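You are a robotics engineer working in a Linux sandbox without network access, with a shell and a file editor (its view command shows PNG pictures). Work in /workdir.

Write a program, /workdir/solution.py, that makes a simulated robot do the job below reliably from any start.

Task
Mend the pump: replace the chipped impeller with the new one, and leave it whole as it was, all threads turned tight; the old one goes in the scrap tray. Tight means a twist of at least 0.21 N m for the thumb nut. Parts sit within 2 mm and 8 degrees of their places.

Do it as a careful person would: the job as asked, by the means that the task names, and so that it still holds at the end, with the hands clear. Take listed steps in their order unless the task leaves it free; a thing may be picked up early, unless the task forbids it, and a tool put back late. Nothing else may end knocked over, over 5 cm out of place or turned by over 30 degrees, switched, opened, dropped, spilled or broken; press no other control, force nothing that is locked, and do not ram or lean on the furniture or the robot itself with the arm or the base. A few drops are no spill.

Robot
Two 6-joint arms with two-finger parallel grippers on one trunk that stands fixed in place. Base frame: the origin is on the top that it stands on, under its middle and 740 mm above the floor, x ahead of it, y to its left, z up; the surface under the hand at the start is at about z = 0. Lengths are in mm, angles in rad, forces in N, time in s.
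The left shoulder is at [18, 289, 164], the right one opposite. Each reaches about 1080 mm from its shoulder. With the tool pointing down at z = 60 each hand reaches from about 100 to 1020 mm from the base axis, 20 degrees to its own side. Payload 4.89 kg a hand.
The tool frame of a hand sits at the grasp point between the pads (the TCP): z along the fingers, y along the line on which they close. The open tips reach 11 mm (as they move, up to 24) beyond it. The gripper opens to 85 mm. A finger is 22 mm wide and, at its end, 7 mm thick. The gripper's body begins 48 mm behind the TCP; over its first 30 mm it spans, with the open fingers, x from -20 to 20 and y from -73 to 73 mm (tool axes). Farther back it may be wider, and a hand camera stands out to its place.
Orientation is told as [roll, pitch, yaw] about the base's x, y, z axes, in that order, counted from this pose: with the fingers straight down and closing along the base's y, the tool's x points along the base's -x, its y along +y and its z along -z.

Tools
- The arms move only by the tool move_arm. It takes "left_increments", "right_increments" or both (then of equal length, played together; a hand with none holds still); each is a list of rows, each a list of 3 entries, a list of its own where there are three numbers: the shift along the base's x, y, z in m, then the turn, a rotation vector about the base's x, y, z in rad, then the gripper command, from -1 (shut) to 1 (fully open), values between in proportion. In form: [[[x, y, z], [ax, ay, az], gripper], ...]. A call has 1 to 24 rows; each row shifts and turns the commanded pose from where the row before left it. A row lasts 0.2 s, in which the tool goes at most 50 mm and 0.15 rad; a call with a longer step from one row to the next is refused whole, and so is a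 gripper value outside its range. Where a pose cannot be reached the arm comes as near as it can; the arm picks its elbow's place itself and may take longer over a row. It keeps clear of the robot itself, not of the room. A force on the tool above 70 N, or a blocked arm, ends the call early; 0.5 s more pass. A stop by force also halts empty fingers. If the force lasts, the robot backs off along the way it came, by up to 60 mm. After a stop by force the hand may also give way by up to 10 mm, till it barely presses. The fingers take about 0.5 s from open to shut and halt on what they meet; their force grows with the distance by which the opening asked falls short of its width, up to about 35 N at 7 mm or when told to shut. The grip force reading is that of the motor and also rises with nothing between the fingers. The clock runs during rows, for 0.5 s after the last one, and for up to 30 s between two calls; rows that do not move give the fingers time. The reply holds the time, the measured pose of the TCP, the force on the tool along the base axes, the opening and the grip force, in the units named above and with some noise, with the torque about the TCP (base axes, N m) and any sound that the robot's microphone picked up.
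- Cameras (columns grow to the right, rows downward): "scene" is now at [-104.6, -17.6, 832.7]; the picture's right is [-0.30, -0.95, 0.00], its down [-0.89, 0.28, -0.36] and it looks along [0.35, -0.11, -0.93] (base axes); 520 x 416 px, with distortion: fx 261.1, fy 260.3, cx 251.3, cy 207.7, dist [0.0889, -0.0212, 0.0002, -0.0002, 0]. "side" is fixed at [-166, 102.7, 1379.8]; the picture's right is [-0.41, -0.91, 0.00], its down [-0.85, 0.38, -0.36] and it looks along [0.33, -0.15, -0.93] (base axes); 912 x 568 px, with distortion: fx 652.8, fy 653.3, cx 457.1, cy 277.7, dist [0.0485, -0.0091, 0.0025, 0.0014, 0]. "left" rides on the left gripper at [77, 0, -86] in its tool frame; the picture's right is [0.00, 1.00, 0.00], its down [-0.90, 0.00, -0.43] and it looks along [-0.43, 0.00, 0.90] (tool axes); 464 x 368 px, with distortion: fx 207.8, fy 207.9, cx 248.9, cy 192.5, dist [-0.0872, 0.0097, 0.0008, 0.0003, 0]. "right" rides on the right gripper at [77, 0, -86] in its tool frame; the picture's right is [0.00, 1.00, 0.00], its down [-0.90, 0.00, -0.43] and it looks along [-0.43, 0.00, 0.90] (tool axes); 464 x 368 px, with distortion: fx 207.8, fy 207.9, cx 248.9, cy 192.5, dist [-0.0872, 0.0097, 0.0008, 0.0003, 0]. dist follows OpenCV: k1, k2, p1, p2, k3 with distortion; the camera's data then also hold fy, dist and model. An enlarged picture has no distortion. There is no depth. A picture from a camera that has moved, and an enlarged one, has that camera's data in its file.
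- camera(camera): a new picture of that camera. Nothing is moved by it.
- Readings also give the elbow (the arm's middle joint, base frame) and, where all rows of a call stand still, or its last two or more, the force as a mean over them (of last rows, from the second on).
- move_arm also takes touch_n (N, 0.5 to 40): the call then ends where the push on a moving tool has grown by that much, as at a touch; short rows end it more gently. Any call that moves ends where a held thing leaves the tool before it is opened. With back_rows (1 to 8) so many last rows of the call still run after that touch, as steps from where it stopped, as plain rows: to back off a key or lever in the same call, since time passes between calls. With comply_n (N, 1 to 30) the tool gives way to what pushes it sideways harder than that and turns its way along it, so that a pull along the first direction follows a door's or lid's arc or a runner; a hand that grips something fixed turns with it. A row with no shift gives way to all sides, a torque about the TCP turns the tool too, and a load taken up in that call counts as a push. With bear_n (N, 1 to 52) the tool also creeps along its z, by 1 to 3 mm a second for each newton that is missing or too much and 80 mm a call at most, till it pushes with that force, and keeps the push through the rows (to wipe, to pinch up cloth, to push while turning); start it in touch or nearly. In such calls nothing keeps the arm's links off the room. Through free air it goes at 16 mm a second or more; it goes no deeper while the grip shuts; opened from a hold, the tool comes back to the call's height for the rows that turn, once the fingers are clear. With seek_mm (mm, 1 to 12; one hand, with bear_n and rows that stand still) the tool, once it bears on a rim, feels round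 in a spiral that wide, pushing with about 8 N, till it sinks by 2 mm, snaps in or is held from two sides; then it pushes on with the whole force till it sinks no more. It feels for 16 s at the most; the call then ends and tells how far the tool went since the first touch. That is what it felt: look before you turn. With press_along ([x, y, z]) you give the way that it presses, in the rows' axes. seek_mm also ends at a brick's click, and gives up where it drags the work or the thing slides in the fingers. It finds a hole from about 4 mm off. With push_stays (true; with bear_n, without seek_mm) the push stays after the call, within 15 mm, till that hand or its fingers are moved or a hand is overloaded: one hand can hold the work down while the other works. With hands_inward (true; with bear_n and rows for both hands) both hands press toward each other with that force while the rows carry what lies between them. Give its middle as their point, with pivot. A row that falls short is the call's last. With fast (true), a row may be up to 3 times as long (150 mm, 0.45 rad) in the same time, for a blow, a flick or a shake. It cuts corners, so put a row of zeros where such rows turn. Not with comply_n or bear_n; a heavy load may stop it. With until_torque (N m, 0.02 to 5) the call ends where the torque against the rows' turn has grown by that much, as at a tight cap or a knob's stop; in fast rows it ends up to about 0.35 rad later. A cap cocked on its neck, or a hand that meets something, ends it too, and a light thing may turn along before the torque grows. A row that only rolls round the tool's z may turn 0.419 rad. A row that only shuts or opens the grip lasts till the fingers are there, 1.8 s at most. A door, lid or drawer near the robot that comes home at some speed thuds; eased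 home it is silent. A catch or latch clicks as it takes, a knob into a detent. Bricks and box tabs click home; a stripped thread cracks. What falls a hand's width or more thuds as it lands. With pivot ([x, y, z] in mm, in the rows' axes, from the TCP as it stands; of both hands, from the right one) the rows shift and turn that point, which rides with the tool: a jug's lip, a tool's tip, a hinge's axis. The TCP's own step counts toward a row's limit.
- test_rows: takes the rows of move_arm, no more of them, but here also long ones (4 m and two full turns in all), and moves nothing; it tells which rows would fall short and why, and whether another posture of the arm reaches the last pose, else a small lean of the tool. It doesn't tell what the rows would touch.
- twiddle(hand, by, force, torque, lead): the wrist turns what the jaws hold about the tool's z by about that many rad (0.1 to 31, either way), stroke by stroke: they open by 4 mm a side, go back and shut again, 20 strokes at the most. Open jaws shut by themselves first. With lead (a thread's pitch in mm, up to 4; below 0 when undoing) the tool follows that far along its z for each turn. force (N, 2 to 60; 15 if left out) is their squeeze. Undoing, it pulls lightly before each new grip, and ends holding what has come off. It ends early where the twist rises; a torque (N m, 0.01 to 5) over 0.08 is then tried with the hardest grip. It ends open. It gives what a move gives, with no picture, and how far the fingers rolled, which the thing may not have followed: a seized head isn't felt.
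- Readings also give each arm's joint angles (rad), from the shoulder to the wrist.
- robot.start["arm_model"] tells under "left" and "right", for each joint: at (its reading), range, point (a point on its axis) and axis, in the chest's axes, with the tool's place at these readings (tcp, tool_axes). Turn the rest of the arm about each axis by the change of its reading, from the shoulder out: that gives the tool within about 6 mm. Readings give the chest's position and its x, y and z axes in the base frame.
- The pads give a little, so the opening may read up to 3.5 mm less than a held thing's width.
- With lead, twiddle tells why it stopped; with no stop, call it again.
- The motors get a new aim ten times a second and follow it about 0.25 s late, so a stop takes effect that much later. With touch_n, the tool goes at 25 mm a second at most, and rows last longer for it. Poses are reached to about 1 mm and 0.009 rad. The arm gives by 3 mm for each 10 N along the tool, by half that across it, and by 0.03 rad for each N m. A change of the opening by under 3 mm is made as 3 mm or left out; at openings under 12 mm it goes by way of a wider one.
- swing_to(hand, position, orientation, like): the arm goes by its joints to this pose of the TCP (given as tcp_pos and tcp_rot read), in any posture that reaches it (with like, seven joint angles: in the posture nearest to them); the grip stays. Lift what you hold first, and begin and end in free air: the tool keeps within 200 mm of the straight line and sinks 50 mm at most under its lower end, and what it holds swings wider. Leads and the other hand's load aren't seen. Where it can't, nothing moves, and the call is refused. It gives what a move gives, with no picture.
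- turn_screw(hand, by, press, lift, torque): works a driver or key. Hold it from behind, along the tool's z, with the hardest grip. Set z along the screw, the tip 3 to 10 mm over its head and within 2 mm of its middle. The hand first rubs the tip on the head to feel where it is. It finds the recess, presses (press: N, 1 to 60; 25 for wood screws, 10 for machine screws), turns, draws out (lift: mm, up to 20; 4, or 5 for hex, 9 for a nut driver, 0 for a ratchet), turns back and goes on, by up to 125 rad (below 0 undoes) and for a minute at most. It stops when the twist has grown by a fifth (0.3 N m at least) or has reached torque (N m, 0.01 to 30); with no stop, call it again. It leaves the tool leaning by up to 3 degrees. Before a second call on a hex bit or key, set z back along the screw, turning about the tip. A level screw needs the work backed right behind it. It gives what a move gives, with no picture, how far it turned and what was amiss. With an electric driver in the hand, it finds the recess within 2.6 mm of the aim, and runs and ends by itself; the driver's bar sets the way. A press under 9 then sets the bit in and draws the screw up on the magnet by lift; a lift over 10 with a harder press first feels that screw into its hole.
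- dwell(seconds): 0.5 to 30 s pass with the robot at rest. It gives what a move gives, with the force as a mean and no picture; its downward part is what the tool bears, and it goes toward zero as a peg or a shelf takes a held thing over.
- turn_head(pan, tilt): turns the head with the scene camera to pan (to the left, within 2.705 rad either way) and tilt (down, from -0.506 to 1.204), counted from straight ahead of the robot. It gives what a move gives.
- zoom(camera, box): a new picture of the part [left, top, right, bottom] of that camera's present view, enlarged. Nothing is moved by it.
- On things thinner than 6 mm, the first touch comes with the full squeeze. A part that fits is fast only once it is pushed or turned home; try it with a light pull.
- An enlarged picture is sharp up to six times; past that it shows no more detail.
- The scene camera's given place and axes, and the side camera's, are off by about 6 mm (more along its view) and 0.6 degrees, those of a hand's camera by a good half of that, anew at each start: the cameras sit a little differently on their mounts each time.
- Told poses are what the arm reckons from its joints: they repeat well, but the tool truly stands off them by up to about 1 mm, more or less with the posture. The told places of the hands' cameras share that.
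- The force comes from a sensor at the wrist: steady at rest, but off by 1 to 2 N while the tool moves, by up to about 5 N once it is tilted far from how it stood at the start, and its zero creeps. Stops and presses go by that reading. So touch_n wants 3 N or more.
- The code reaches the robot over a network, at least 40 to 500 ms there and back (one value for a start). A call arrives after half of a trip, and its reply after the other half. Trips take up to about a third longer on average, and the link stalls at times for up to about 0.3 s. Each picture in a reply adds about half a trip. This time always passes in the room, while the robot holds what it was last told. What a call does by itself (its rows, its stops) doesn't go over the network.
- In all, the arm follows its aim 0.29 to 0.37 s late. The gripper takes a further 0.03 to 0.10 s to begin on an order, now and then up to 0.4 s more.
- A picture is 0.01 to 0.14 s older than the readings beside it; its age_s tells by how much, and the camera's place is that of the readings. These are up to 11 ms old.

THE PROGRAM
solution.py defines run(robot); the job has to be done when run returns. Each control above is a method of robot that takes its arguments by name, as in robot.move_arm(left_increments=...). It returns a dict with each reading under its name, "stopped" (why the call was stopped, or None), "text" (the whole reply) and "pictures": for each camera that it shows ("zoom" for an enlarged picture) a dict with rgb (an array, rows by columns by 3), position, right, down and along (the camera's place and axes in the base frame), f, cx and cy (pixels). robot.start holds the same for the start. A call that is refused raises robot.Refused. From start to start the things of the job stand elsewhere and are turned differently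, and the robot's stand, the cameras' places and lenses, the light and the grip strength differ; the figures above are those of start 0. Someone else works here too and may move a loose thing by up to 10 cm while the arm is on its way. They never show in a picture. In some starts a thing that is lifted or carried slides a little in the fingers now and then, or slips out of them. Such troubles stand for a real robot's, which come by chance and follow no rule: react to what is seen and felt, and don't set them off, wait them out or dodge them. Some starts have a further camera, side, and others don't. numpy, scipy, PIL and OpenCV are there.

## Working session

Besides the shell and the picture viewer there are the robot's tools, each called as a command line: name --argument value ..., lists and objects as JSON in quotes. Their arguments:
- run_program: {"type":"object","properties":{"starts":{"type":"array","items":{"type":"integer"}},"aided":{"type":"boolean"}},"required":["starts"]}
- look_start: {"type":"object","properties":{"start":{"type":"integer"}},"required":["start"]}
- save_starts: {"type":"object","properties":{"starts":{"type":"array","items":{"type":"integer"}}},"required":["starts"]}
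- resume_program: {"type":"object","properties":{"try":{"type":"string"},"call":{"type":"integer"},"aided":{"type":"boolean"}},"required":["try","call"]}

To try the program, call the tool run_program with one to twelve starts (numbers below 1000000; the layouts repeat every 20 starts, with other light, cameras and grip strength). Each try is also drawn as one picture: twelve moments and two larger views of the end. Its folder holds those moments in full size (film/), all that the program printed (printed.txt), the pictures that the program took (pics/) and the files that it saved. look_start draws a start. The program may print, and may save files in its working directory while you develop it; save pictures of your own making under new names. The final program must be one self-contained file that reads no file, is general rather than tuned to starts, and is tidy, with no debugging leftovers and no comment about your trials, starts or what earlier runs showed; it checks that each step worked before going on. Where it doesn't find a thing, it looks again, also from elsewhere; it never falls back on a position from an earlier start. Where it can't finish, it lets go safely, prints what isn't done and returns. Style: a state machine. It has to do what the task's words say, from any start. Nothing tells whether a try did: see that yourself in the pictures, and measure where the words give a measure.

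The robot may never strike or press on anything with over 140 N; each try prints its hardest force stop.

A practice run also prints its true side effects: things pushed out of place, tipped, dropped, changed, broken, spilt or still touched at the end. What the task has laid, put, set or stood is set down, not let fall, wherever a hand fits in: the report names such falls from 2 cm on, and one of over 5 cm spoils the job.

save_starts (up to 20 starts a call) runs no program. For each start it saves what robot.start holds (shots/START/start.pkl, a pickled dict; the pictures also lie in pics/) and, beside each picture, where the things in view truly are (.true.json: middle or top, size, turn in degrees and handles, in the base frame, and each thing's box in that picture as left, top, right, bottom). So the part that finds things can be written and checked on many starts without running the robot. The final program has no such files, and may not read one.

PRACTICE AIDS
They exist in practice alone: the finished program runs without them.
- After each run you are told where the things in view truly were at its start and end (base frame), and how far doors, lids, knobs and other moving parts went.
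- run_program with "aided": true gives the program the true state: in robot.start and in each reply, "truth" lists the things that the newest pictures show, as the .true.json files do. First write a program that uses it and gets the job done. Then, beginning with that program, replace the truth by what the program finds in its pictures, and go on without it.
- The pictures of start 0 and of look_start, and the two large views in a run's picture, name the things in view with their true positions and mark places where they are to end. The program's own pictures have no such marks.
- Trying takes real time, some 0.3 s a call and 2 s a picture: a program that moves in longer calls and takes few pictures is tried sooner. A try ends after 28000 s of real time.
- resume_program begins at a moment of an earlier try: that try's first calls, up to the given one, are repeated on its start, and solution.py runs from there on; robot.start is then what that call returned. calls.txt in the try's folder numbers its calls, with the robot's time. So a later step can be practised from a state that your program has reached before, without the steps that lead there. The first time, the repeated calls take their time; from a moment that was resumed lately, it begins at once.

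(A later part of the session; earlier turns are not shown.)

```bash
cd /workdir; python3 -c "
from PIL import Image
for k in range(2):
    ims=[Image.open(f'shots/{i}/pics/000_scene.png') for i in range(k*10,k*10+10)]
    W=Image.new('RGB',(4*520,3*416))
    for j,im in enumerate(ims): W.paste(im.resize((520,416)),((j%4)*520,(j//4)*416))
    W.save(f'/tmp/m{k}.png')
"; python3 -c "import cv2,scipy,numpy;print(cv2.__version__,scipy.__version__,numpy.__version__)"; python3 -c "import matplotlib"
```

```text
4.12.0 1.16.1 2.3.5Traceback (most recent call last):
  File "<string>", line 1, in <module>
    import matplotlib
ModuleNotFoundError: No module named 'matplotlib'
```

View /tmp/m0.png

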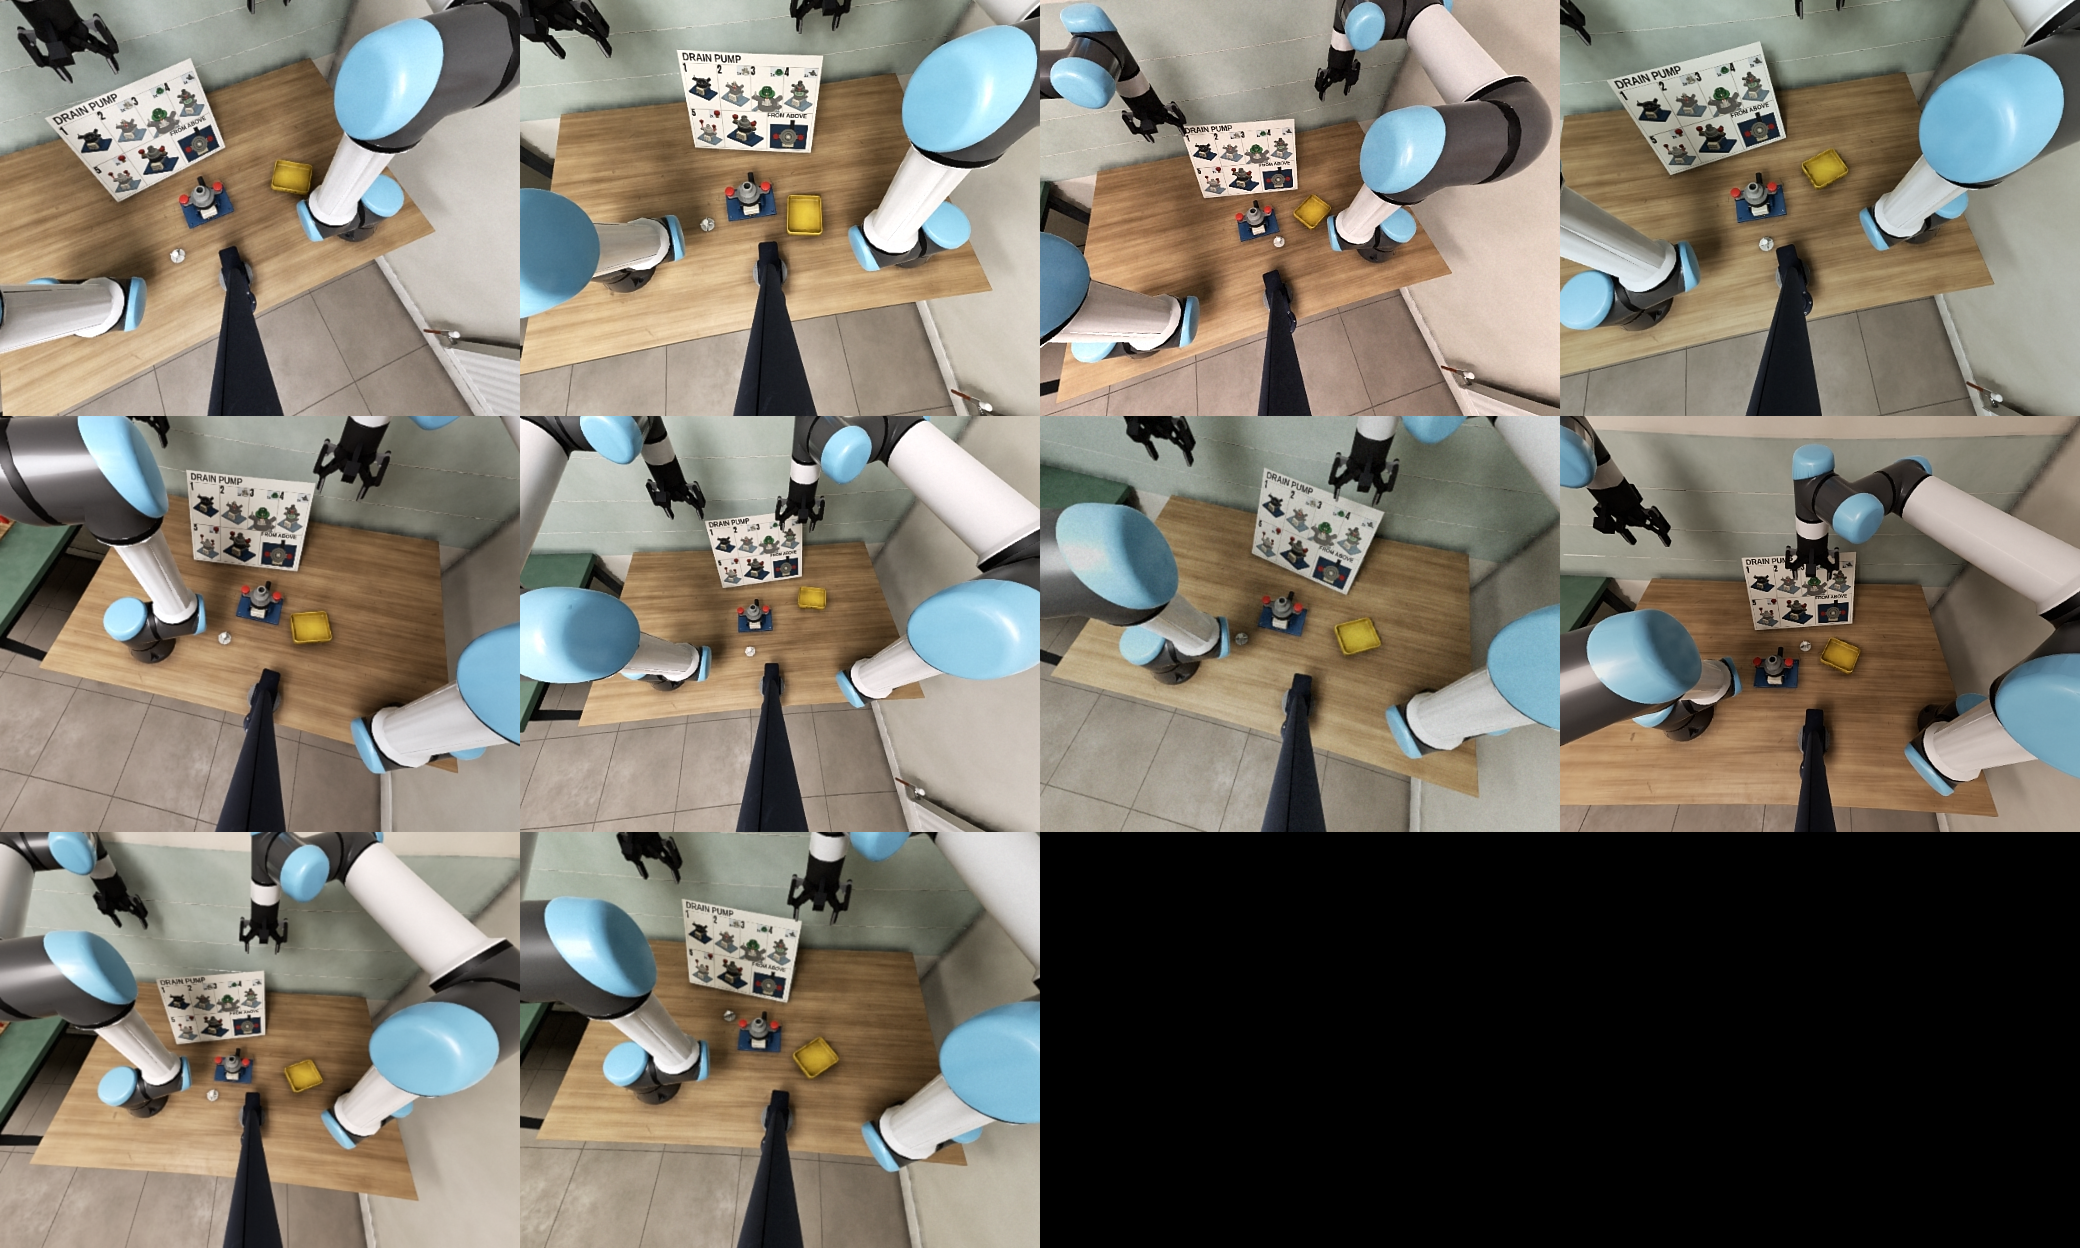

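View /tmp/m1.png

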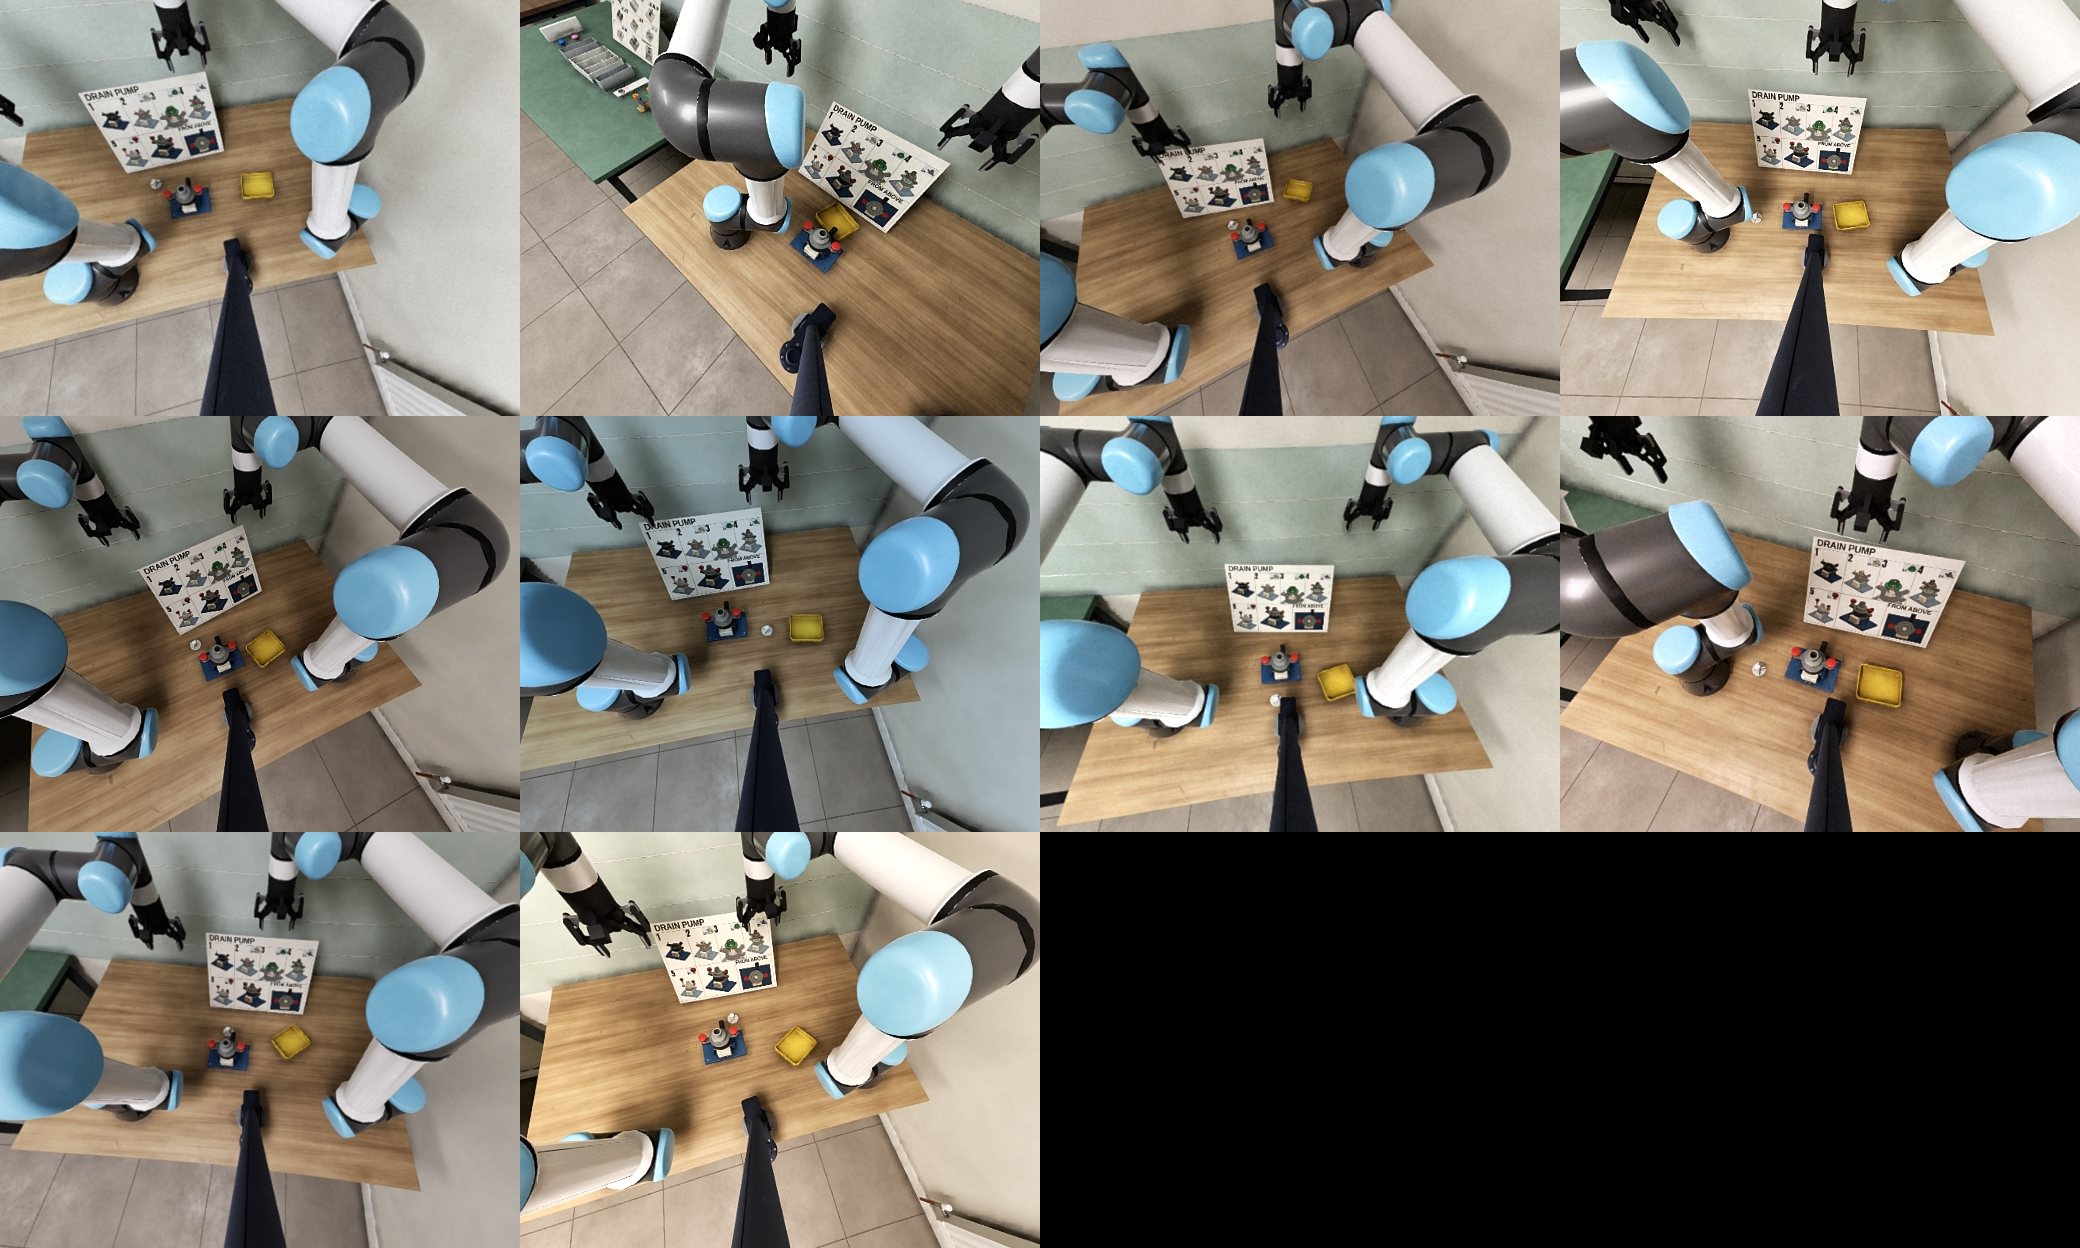

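```bash
cd /workdir; cat > solution.py <<'EOF'
import numpy as np
def run(robot):
    r=robot.zoom(camera='side', box=[185,115,425,340]); print({k:(v if k!='rgb' else v.shape) for k,v in r['pictures']['zoom'].items()}); print(r['text'])
    for b in ([190,190,290,290],[260,160,360,260],[310,125,410,225],[230,240,330,340],[280,215,380,315],[335,185,435,285],[355,275,455,375],[350,385,400,435]):
        r=robot.zoom(camera='side', box=b)
    r=robot.zoom(camera='left', box=[120,0,240,90]); print({k:(v if k!='rgb' else v.shape) for k,v in r['pictures']['zoom'].items()}); print(r['text'])
    r=robot.move_arm(left_increments=[[[0,0,0],[0,0,0],1]]); print(r.keys(), r['pictures'].keys()); print(r['text'])
    r=robot.test_rows(left_increments=[[[-0.2,-0.12,-0.2],[0,0,0],1]]); print(r)
EOF
```

```text
(no output)
```

run_program --starts '[0]' --aided true

```text
start 0: the program ran to its end; ended at 3 s after 12 calls; force stops 0; side effects: none; picture: runs/002_start0/film.png
truly, at the start (base frame, mm): new impeller middle [125.0, 156.0, 16.0], turned -28.0 degrees; fluff strainer middle [261.0, 27.0, 91.0], turned -85.0 degrees; pump cover middle [261.0, 27.0, 108.0], turned -85.0 degrees; thumb nut middle [256.0, 80.0, 104.0], turned -85.0 degrees; thumb nut middle [266.0, -27.0, 104.0], turned -85.0 degrees; chipped impeller middle [261.0, 27.0, 80.0], turned -85.0 degrees; pump scrap top [268.0, -287.0, 4.0], turned -120.0 degrees; pump leaflet middle [513.0, 126.0, 133.0], turned -76.0 degrees
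truly, at the end (base frame, mm): new impeller middle [125.0, 156.0, 16.0], turned -28.0 degrees; fluff strainer middle [261.0, 27.0, 91.0], turned -85.0 degrees; pump cover middle [261.0, 27.0, 108.0], turned -85.0 degrees; thumb nut middle [256.0, 80.0, 104.0], turned -85.0 degrees; thumb nut middle [266.0, -27.0, 104.0], turned -85.0 degrees; chipped impeller middle [261.0, 27.0, 80.0], turned -85.0 degrees; pump scrap top [268.0, -287.0, 4.0], turned -120.0 degrees; pump leaflet middle [513.0, 126.0, 133.0], turned -76.0 degrees
t_tcp_rot', 'left_wrist_force', 'left_mean force', 'left_wrist_torque', 'left_gripper_width', 'left_grip_force', 'left_joint angles', 'left_elbow', 'right_tcp_pos', 'right_tcp_rot', 'right_wrist_force', 'right_mean force', 'right_wrist_torque', 'right_gripper_width', 'right_grip_force', 'right_joint angles', 'right_elbow', "left joints allow a turn about the tool's z of", 'chest position', 'chest axes', 'head pan, tilt', 'truth', 'pictures']) dict_keys([])
t: 2.6
left_tcp_pos: [449.5, 153.8, 414.3]
left_tcp_rot: [-0.002, 0.0, 0.002]
left_wrist_force: [0.1, 0.1, 0.0]
left_mean force: [0.07, 0.0, 0.01]
left_wrist_torque: [-0.02, 0.02, 0.01]
left_gripper_width: 85.3
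left_grip_force: 0.1
left_joint angles: [0.311, -0.08, 0.0, 1.475, 1.395, 1.569, 0.312]
left_elbow: [26.1, 424.0, 588.1]
right_tcp_pos: [579.5, -288.7, 386.2]
right_tcp_rot: [0.0, 0.0, 0.0]
right_wrist_force: [-0.1, -0.1, 0.1]
right_mean force: [0.02, 0.04, -0.03]
right_wrist_torque: [0.02, -0.02, 0.0]
right_gripper_width: 85.3
right_grip_force: 0.0
right_joint angles: [-0.005, 0.068, 0.0, 1.4, 1.468, 1.571, -0.005]
right_elbow: [88.9, -413.1, 588.1]
left joints allow a turn about the tool's z of: [3.316, -2.618]
chest position: [-0.1, -0.2, 164.2]
chest axes: [[1.0, 0.0, 0.0], [0.0, 1.0, 0.0], [0.0, 0.0, 1.0]]
head pan, tilt: [-0.307, 1.199]
{'stopped': None, 'text': 'every row is in reach', 'every row is in reach': '', 'truth': [{'name': 'new impeller', 'centre': [125.0, 156.0, 16.0], 'size': [44.0, 44.0, 31.0], 'yaw': -28.0, 'tilt': 0, 'foot_top_z': [0.0, 31.0]}, {'name': 'fluff strainer', 'centre': [261.0, 27.0, 91.0], 'size': [60.0, 60.0, 22.0], 'yaw': -85.0, 'tilt': 0, 'foot_top_z': [80.0, 102.0]}, {'name': 'pump cover', 'centre': [261.0, 27.0, 108.0], 'size': [128.0, 70.0, 48.0], 'yaw': -85.0, 'tilt': 0, 'foot_top_z': [84.0, 132.0]}, {'name': 'thumb nut', 'centre': [256.0, 80.0, 104.0], 'size': [28.0, 28.0, 28.0], 'yaw': -85.0, 'tilt': 0, 'foot_top_z': [90.0, 117.0]}, {'name': 'thumb nut', 'centre': [266.0, -27.0, 104.0], 'size': [28.0, 28.0, 28.0], 'yaw': -85.0, 'tilt': 0, 'foot_top_z': [90.0, 117.0]}, {'name': 'chipped impeller', 'centre': [261.0, 27.0, 80.0], 'size': [44.0, 44.0, 31.0], 'yaw': -85.0, 'tilt': 0, 'foot_top_z': [64.0, 95.0]}, {'name': 'pump scrap', 'top': [268.0, -287.0, 4.0], 'size': [124.0, 104.0], 'yaw': -120.0}, {'name': 'pump leaflet', 'centre': [513.0, 126.0, 133.0], 'size': [420.0, 193.0, 265.0], 'yaw': -76.0, 'tilt': 0, 'foot_top_z': [0.0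, 265.0]}], 'pictures': {}}
```

```bash
cd /workdir; ls -R runs; head -c 2500 runs/002_start0/printed.txt; cat runs/002_start0/calls.txt
cat > mont.py <<'EOF'
import sys
from PIL import Image, ImageDraw
def mont(files,out,cols=3,w=600):
    ims=[Image.open(f).convert('RGB') for f in files]
    ims=[im.resize((w,int(im.height*w/im.width)),Image.LANCZOS) for im in ims]
    h=max(im.height for im in ims)
    rows=(len(ims)+cols-1)//cols
    W=Image.new('RGB',(cols*w,rows*h))
    for j,im in enumerate(ims):
        ImageDraw.Draw(im).text((3,3),'/'.join(files[j].split('/')[-3:]),fill=(255,0,255))
        W.paste(im,((j%cols)*w,(j//cols)*h))
    W.save(out)
if __name__=='__main__':
    mont(sys.argv[4:],sys.argv[1],int(sys.argv[2]),int(sys.argv[3]))
EOF
python3 mont.py /tmp/a.png 4 480 runs/002_start0/pics/*zoom*.png
```

```text
runs:
002_start0

runs/002_start0:
calls.txt
film
film.png
pics
printed.txt
solution.py

runs/002_start0/film:
00_0s.png
01_0s.png
02_0s.png
03_0s.png
04_0s.png
05_0s.png
06_3s.png
07_3s.png
08_3s.png
09_3s.png
10_3s.png
11_3s.png

runs/002_start0/pics:
000_left.json
000_left.png
000_right.json
000_right.png
000_scene.json
000_scene.png
000_side.json
000_side.png
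001_zoom.json
001_zoom.png
002_zoom.json
002_zoom.png
003_zoom.json
003_zoom.png
004_zoom.json
004_zoom.png
005_zoom.json
005_zoom.png
006_zoom.json
006_zoom.png
007_zoom.json
007_zoom.png
008_zoom.json
008_zoom.png
009_zoom.json
009_zoom.png
010_zoom.json
010_zoom.png
{'position': array([-166. ,  102.7, 1379.8]), 'right': array([-0.4105, -0.9119,  0.    ]), 'down': array([-0.8494,  0.3824, -0.3639]), 'along': array([ 0.3318, -0.1494, -0.9315]), 'f': 1661.2, 'cx': 840.8, 'cy': 413.2, 'age_s': 0.097, 'rgb': (572, 912, 3)}
2.54 times; it has an f, cx and cy of its own
{'position': array([373. , 153.2, 500.8]), 'right': array([ 4.0e-04,  1.0e+00, -2.5e-03]), 'down': array([9.020e-01, 7.000e-04, 4.316e-01]), 'along': array([ 0.4316, -0.0024, -0.902 ]), 'f': 686.5, 'cx': 488.2, 'cy': 720.3, 'age_s': 0.049, 'rgb': (374, 464, 3)}
3.30 times; it has an f, cx and cy of its own
dict_keys(['stopped', 'text', 't', 'left_tcp_pos', 'left_tcp_rot', 'left_wrist_force', 'left_mean force', 'left_wrist_torque', 'left_gripper_width', 'left_grip_force', 'left_joint angles', 'left_elbow', 'right_tcp_pos', 'right_tcp_rot', 'right_wrist_force', 'right_mean force', 'right_wrist_torque', 'right_gripper_width', 'right_grip_force', 'right_joint angles', 'right_elbow', "left joints allow a turn about the tool's z of", 'chest position', 'chest axes', 'head pan, tilt', 'truth', 'pictures']) dict_keys([])
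t: 2.6
left_tcp_pos: [449.5, 153.8, 414.3]
left_tcp_rot: [-0.002, 0.0, 0.002]
left_wrist_force: [0.1, 0.1, 0.0]
left_mean force: [0.07, 0.0, 0.01]
left_wrist_torque: [-0.02, 0.02, 0.01]
left_gripper_width: 85.3
left_grip_force: 0.1
left_joint angles: [0.311, -0.08, 0.0, 1.475, 1.395, 1.569, 0.312]
left_elbow: [26.1, 424.0, 588.1]
right_tcp_pos: [579.5, -288.7, 386.2]
right_tcp_rot: [0.0, 0.0, 0.0]
right_wrist_force: [-0.1, -0.1, 0.1]
right_mean force: [0.02, 0.04, -0.03]
right_wrist_torque: [0.02, -0.02, 0.0]
right_gripper_width: 85.3
right_grip_force: 0.0
right_joint angles: [-0.005, 0.068, 0.0, 1.4, 1.468, 1.571, -0.005]
right_elbow: [88.9, -413.1, 588.1]
left joints allow a turn about the tool's z of: [3.316, -2.618]
chest position: [-0.1, -0.2, 164.2]
chest axes: [[1.0, 0.0, 0.0], [0.0, 1.0, 0.0], [0.0, 0.0, 1.0]]
head pan, tilt: [-0.307, 1.199]
{'stopped': None, 'text': 'every row is in reach', 'every row is in reach': '', 'truth': [{'name': 'new impeller', 'centre': [125.0, 156.0, 16.0], 'size': [44.0, 44.0, 31.0], 'yaw': -28.0, 'tilt': 0, 'foot_top_z': [0.0, 31.0]}, {'name': 'fluff strainer', 'centre': [261.0, 27.0, 91.0], 'size': [60.0, 60.0, 22.0], 'yaw': -85.0, 'tilt': 0, 'foot_top_z': [80.0, 102.0]}, {'name': 'pump cover', 'centre': [261.0, 27.0, 108.0], 'size': [128.0, 70.0, 48.0], 'yaw': -85.0, 'tilt': 0, 'foot_top_z': [84.0, 132.0]}, {'n1 0.1 s zoom
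2 0.2 s zoom
3 0.4 s zoom
4 0.6 s zoom
5 0.8 s zoom
6 0.9 s zoom
7 1.1 s zoom
8 1.2 s zoom
9 1.4 s zoom
10 1.6 s zoom
11 2.6 s move_arm
12 2.7 s test_rows
```

View /tmp/a.png

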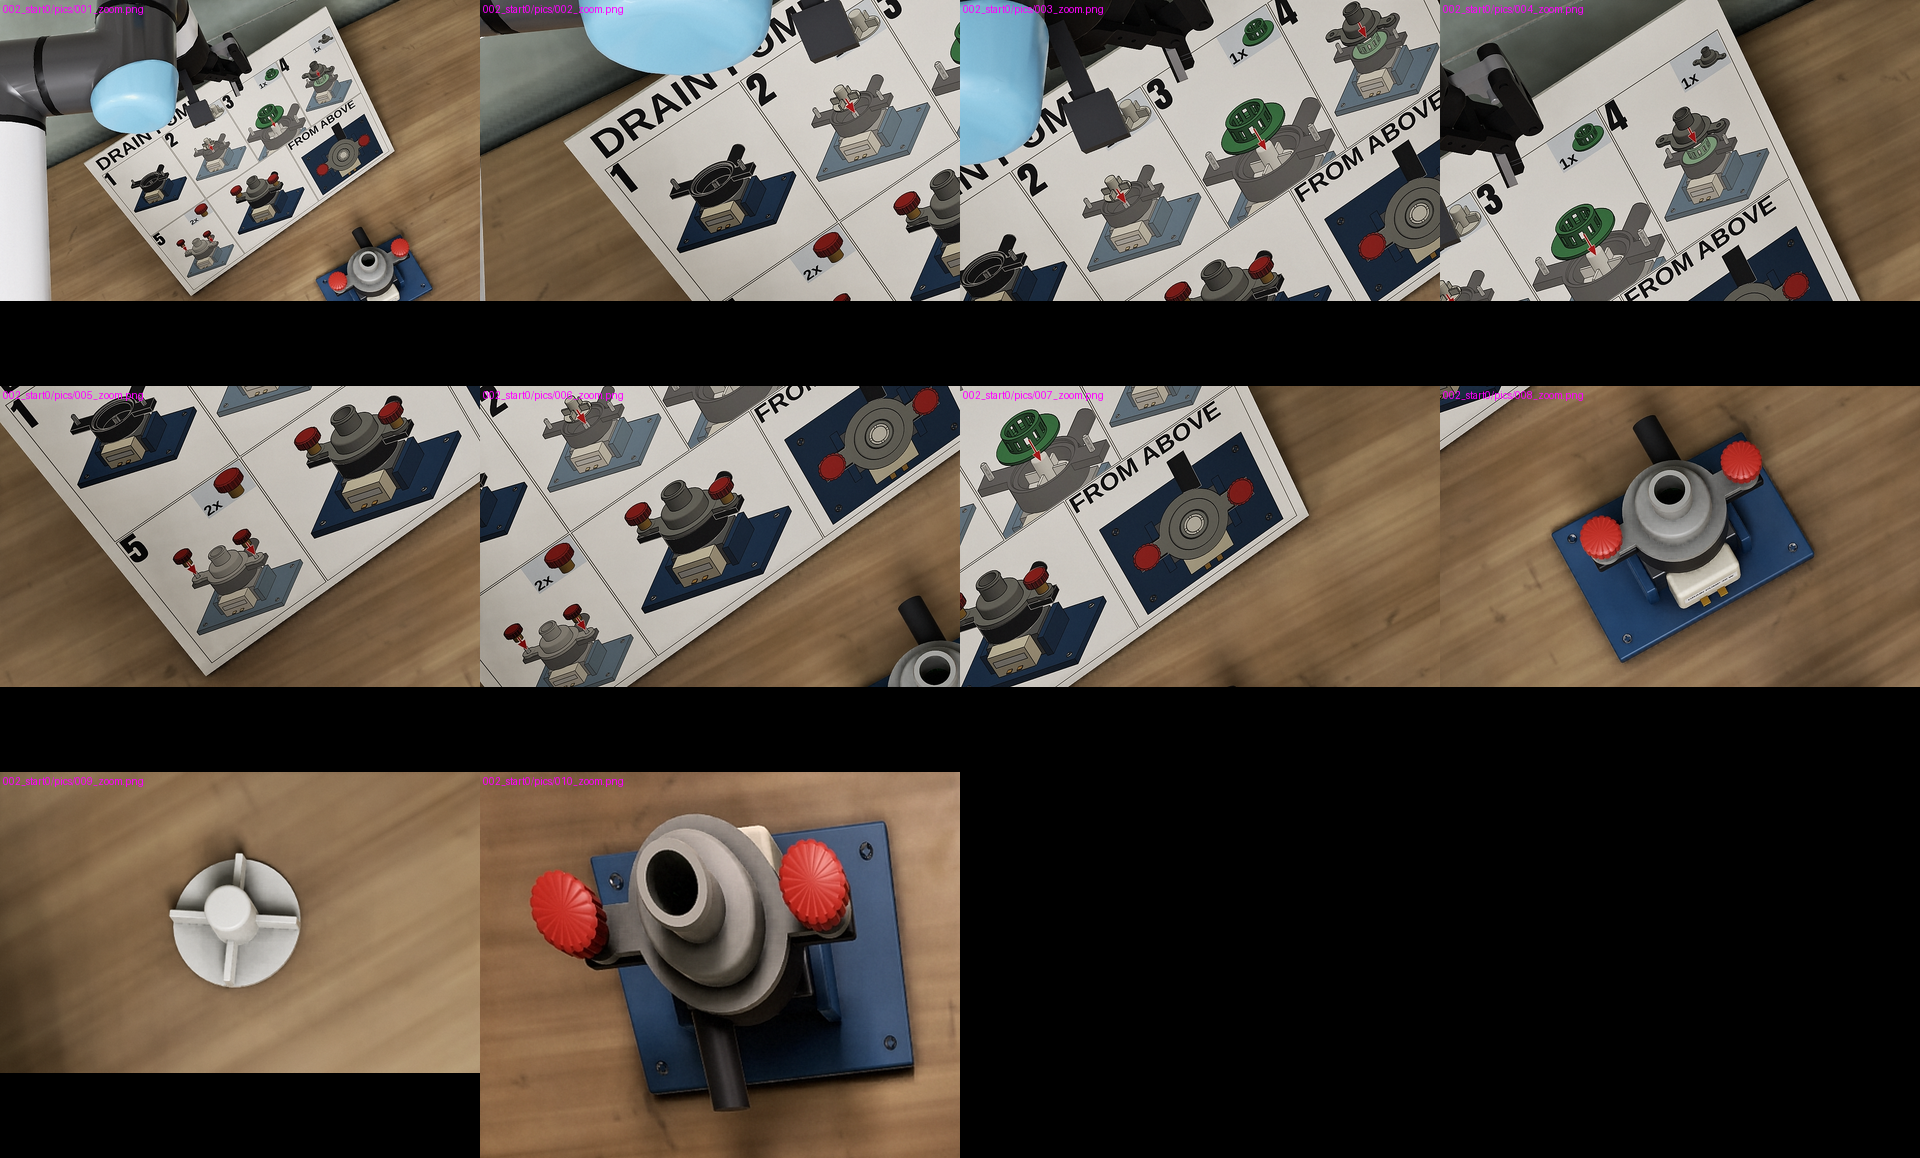

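```bash
cd /workdir; cat > xlib.py <<'EOF'
import numpy as np, math
from scipy.spatial.transform import Rotation as Rot
R0=np.diag([-1.,1.,-1.])
class X:
    def __init__(s,robot):
        s.r=robot; s.last=robot.start; s.grip={'left':1.,'right':1.}
        s.pic=None
    def upd(s,r):
        if 'left_tcp_pos' in r: s.last=r
        return r
    def pos(s,h): return np.array(s.last[h+'_tcp_pos'],float)
    def rot(s,h): return Rot.from_euler('xyz',s.last[h+'_tcp_rot'])
    def yaw(s,h): return s.last[h+'_tcp_rot'][2]
    def show(s,h,tag=''):
        r=s.last
        print(tag,'t',r['t'],h,r[h+'_tcp_pos'],r[h+'_tcp_rot'],'F',r[h+'_wrist_force'],r.get(h+'_mean force'),'T',r[h+'_wrist_torque'],'w',r[h+'_gripper_width'],r[h+'_grip_force'],'J',r[h+'_joint angles'],'STOP',r['stopped'])
        for k in r:
            if not k.startswith(('left','right','chest','head')) and k not in('t','text','stopped','truth','pictures','arm_model'): print('    +',k,r[k])
    def g(s,w): return float(np.clip(w/85*2-1,-1,1))
    def goto(s,h,p=None,yaw=None,w=None,rpy=None,step=45,astep=.14,tag='goto',**kw):
        p0=s.pos(h); p=p0 if p is None else np.array(p,float)
        if rpy is None: rpy=[0,0,s.yaw(h) if yaw is None else yaw]
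        rv=(Rot.from_euler('xyz',rpy)*s.rot(h).inv()).as_rotvec()
        if w is not None: s.grip[h]=s.g(w)
        n=max(1,math.ceil(np.linalg.norm(p-p0)/step),math.ceil(np.linalg.norm(rv)/astep))
        rows=[[list((p-p0)/n/1000),list(rv/n),s.grip[h]]]*n
        for i in range(0,n,24):
            r=s.upd(s.r.move_arm(**{h+'_increments':rows[i:i+24]},**kw))
            if r['stopped']: break
        s.show(h,tag); return r
    def rel(s,h,d=(0,0,0),rz=0,n=1,w=None,tag='rel',**kw):
        if w is not None: s.grip[h]=s.g(w)
        rows=[[list(np.array(d,float)/n/1000),[0,0,rz/n],s.grip[h]]]*n
        r=s.upd(s.r.move_arm(**{h+'_increments':rows},**kw)); s.show(h,tag); return r
    def cam(s,c):
        r=s.r.camera(camera=c); s.pic=r['pictures'][c]; s.truth=r.get('truth'); return s.pic
    def proj(s,pic,P):
        d=np.array(P,float)-pic['position']; z=d@pic['along']; x=d@pic['right']/z; y=d@pic['down']/z
        k=pic.get('dist',[0]*5); r2=x*x+y*y; m=1+k[0]*r2+k[1]*r2*r2
        return np.array([pic['cx']+pic['f']*x*m,pic['cy']+pic.get('fy',pic['f'])*y*m]),z
    def zoomat(s,c,P,rad,pic=None):
        pic=pic or s.cam(c); (u,v),z=s.proj(pic,P); a=rad*pic['f']/z
        H,W=pic['rgb'].shape[:2]
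        r=s.r.zoom(camera=c,box=[int(max(0,u-a)),int(max(0,v-a)),int(min(W,u+a)),int(min(H,v+a))]); return r['pictures']['zoom']
    def thing(s,name,truth=None):
        return [t for t in (truth or s.last['truth']) if t['name']==name]
EOF
cat > mk.sh <<'EOF'
#!/bin/bash
cat /workdir/xlib.py - > /workdir/solution.py
EOF
chmod +x mk.sh
./mk.sh <<'EOF'
def run(robot):
    x=X(robot); h='right'
    x.goto('left',[450,420,420],0)
    x.goto(h,[420,-200,386],0)
    x.goto(h,[330,90,330],rpy=[0,-0.35,0.24])
    p=x.cam(h)
    for b in ([150,40,260,130],[250,40,360,130],[150,120,260,210],[250,120,360,210],[60,120,170,210],[60,40,170,130]):
        robot.zoom(camera=h,box=b)
    x.goto(h,[261,27,230],0)
    x.zoomat(h,[261,27,100],80)
    x.goto(h,[261,27,170],0)
    x.zoomat(h,[261,27,100],80)
    x.goto(h,[261,27,170],1.57)
    x.zoomat(h,[261,27,100],80)
    x.goto(h,[261,27,170],0)
    x.goto(h,[261,27,170],-1.57)
    x.zoomat(h,[261,27,100],80)
    x.goto(h,[261,27,170],-3.0)
    x.zoomat(h,[261,27,100],80)
    print(x.last['text'])
EOF
```

```text
(no output)
```

run_program --starts '[0]' --aided true

```text
start 0: the program ran to its end; ended at 23 s after 26 calls; force stops 0; side effects: none; picture: runs/003_start0/film.png
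truly, at the start (base frame, mm): new impeller middle [125.0, 156.0, 16.0], turned -28.0 degrees; fluff strainer middle [261.0, 27.0, 91.0], turned -85.0 degrees; pump cover middle [261.0, 27.0, 108.0], turned -85.0 degrees; thumb nut middle [256.0, 80.0, 104.0], turned -85.0 degrees; thumb nut middle [266.0, -27.0, 104.0], turned -85.0 degrees; chipped impeller middle [261.0, 27.0, 80.0], turned -85.0 degrees; pump scrap top [268.0, -287.0, 4.0], turned -120.0 degrees; pump leaflet middle [513.0, 126.0, 133.0], turned -76.0 degrees
truly, at the end (base frame, mm): new impeller middle [125.0, 156.0, 16.0], turned -28.0 degrees; fluff strainer middle [261.0, 27.0, 91.0], turned -85.0 degrees; pump cover middle [261.0, 27.0, 108.0], turned -85.0 degrees; thumb nut middle [256.0, 80.0, 104.0], turned -85.0 degrees; thumb nut middle [266.0, -27.0, 104.0], turned -85.0 degrees; chipped impeller middle [261.0, 27.0, 80.0], turned -85.0 degrees; pump scrap top [268.0, -287.0, 4.0], turned -120.0 degrees; pump leaflet middle [513.0, 126.0, 133.0], turned -76.0 degrees; scrap tray middle [268.0, -287.0, 14.0], turned -120.0 degrees
4] [-0.005, -0.002, 0.002] F [0.2, -0.2, 0.2] None T [0.03, 0.0, 0.01] w 85.3 0.1 J [-0.356, -0.278, 0.0, 1.62, 1.342, 1.566, -0.354] STOP None
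goto t 3.7 right [419.5, -200.3, 386.0] [-0.002, -0.002, 0.0] F [0.5, -0.5, 0.4] None T [0.08, 0.07, 0.0] w 85.3 0.1 J [0.225, -0.213, 0.0, 1.66, 1.449, 1.573, 0.227] STOP None
goto t 5.8 right [329.9, 90.5, 329.6] [0.002, -0.347, 0.239] F [0.2, -0.7, -0.5] None T [0.12, -0.01, -0.01] w 85.3 0.1 J [0.944, 0.058, 0.0, 1.66, 1.988, 1.791, 0.674] STOP None
goto t 8.5 right [261.3, 26.6, 231.1] [0.005, 0.0, 0.004] F [0.7, 0.4, 0.6] None T [-0.04, 0.1, 0.01] w 85.3 0.1 J [0.869, -0.01, 0.0, 1.881, 1.876, 1.567, 0.866] STOP None
goto t 10.0 right [260.7, 27.5, 169.5] [-0.005, 0.003, -0.005] F [0.8, 0.1, 0.2] None T [-0.01, 0.12, 0.01] w 85.3 0.1 J [0.873, 0.054, 0.0, 1.983, 2.032, 1.573, 0.878] STOP None
goto t 13.5 right [260.9, 27.1, 169.5] [0.0, -0.002, 1.572] F [0.8, 0.1, -0.7] None T [-0.01, 0.11, 0.0] w 85.3 0.1 J [0.871, 0.051, 0.0, 1.99, 2.04, 1.569, -0.702] STOP None
goto t 16.9 right [260.9, 27.0, 169.3] [-0.002, -0.004, 0.002] F [0.9, 0.5, -0.2] None T [-0.08, 0.13, 0.01] w 85.3 0.0 J [0.873, 0.051, 0.0, 1.988, 2.04, 1.574, 0.871] STOP None
goto t 20.1 right [261.2, 27.0, 170.9] [0.002, 0.0, -1.578] F [1.0, -0.5, 0.3] None T [0.08, 0.15, 0.0] w 85.3 0.2 J [0.873, 0.049, 0.0, 1.986, 2.037, 1.573, 2.449] STOP None
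goto t 22.4 right [263.1, 26.3, 170.7] [-0.007, 0.004, -2.194] F [0.3, 0.2, -1.0] None T [-0.05, 0.05, 0.0] w 85.3 0.0 J [0.864, 0.047, 0.0, 1.99, 2.04, 1.564, 3.058] STOP None
t: 22.4
left_tcp_pos: [449.7, 420.2, 419.4]
left_tcp_rot: [-0.002, 0.0, 0.002]
left_wrist_force: [0.2, -0.4, 0.3]
left_wrist_torque: [0.05, -0.02, 0.0]
left_gripper_width: 85.3
left_grip_force: 0.1
left_joint angles: [-0.353, -0.276, 0.0, 1.62, 1.342, 1.569, -0.351]
left_elbow: [-45.9, 373.0, 573.1]
right_tcp_pos: [263.1, 26.3, 170.7]
right_tcp_rot: [-0.007, 0.004, -2.194]
right_wrist_force: [0.3, 0.2, -1.0]
right_wrist_torque: [-0.05, 0.05, 0.0]
right_gripper_width: 85.3
right_grip_force: 0.0
right_joint angles: [0.864, 0.047, 0.0, 1.99, 2.04, 1.564, 3.058]
right_elbow: [68.0, -400.1, 589.0]
right hand out of reach, approached as far as the arm can: row 6 (row 6: joint 6 at its end (1 is at the shoulder); short by 1.0 mm and 0.122 rad)
right joints allow a turn about the tool's z of: [0.0, -6.109]
chest position: [-0.1, -0.2, 164.2]
chest axes: [[1.0, 0.0, 0.0], [0.0, 1.0, 0.0], [0.0, 0.0, 1.0]]
head pan, tilt: [-0.307, 1.199]
```

```bash
cd /workdir; ls runs/003_start0/pics/*.png | xargs -n1 basename | tr '\n' ' '; python3 mont.py /tmp/a.png 4 464 $(ls runs/003_start0/pics/*.png | tail -n +5)
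```

```text
000_left.png 000_right.png 000_scene.png 000_side.png 005_right.png 006_zoom.png 007_zoom.png 008_zoom.png 009_zoom.png 010_zoom.png 011_zoom.png 013_right.png 014_zoom.png 016_right.png 017_zoom.png 020_right.png 021_zoom.png 025_right.png 026_zoom.png 028_right.png 029_zoom.png 
```

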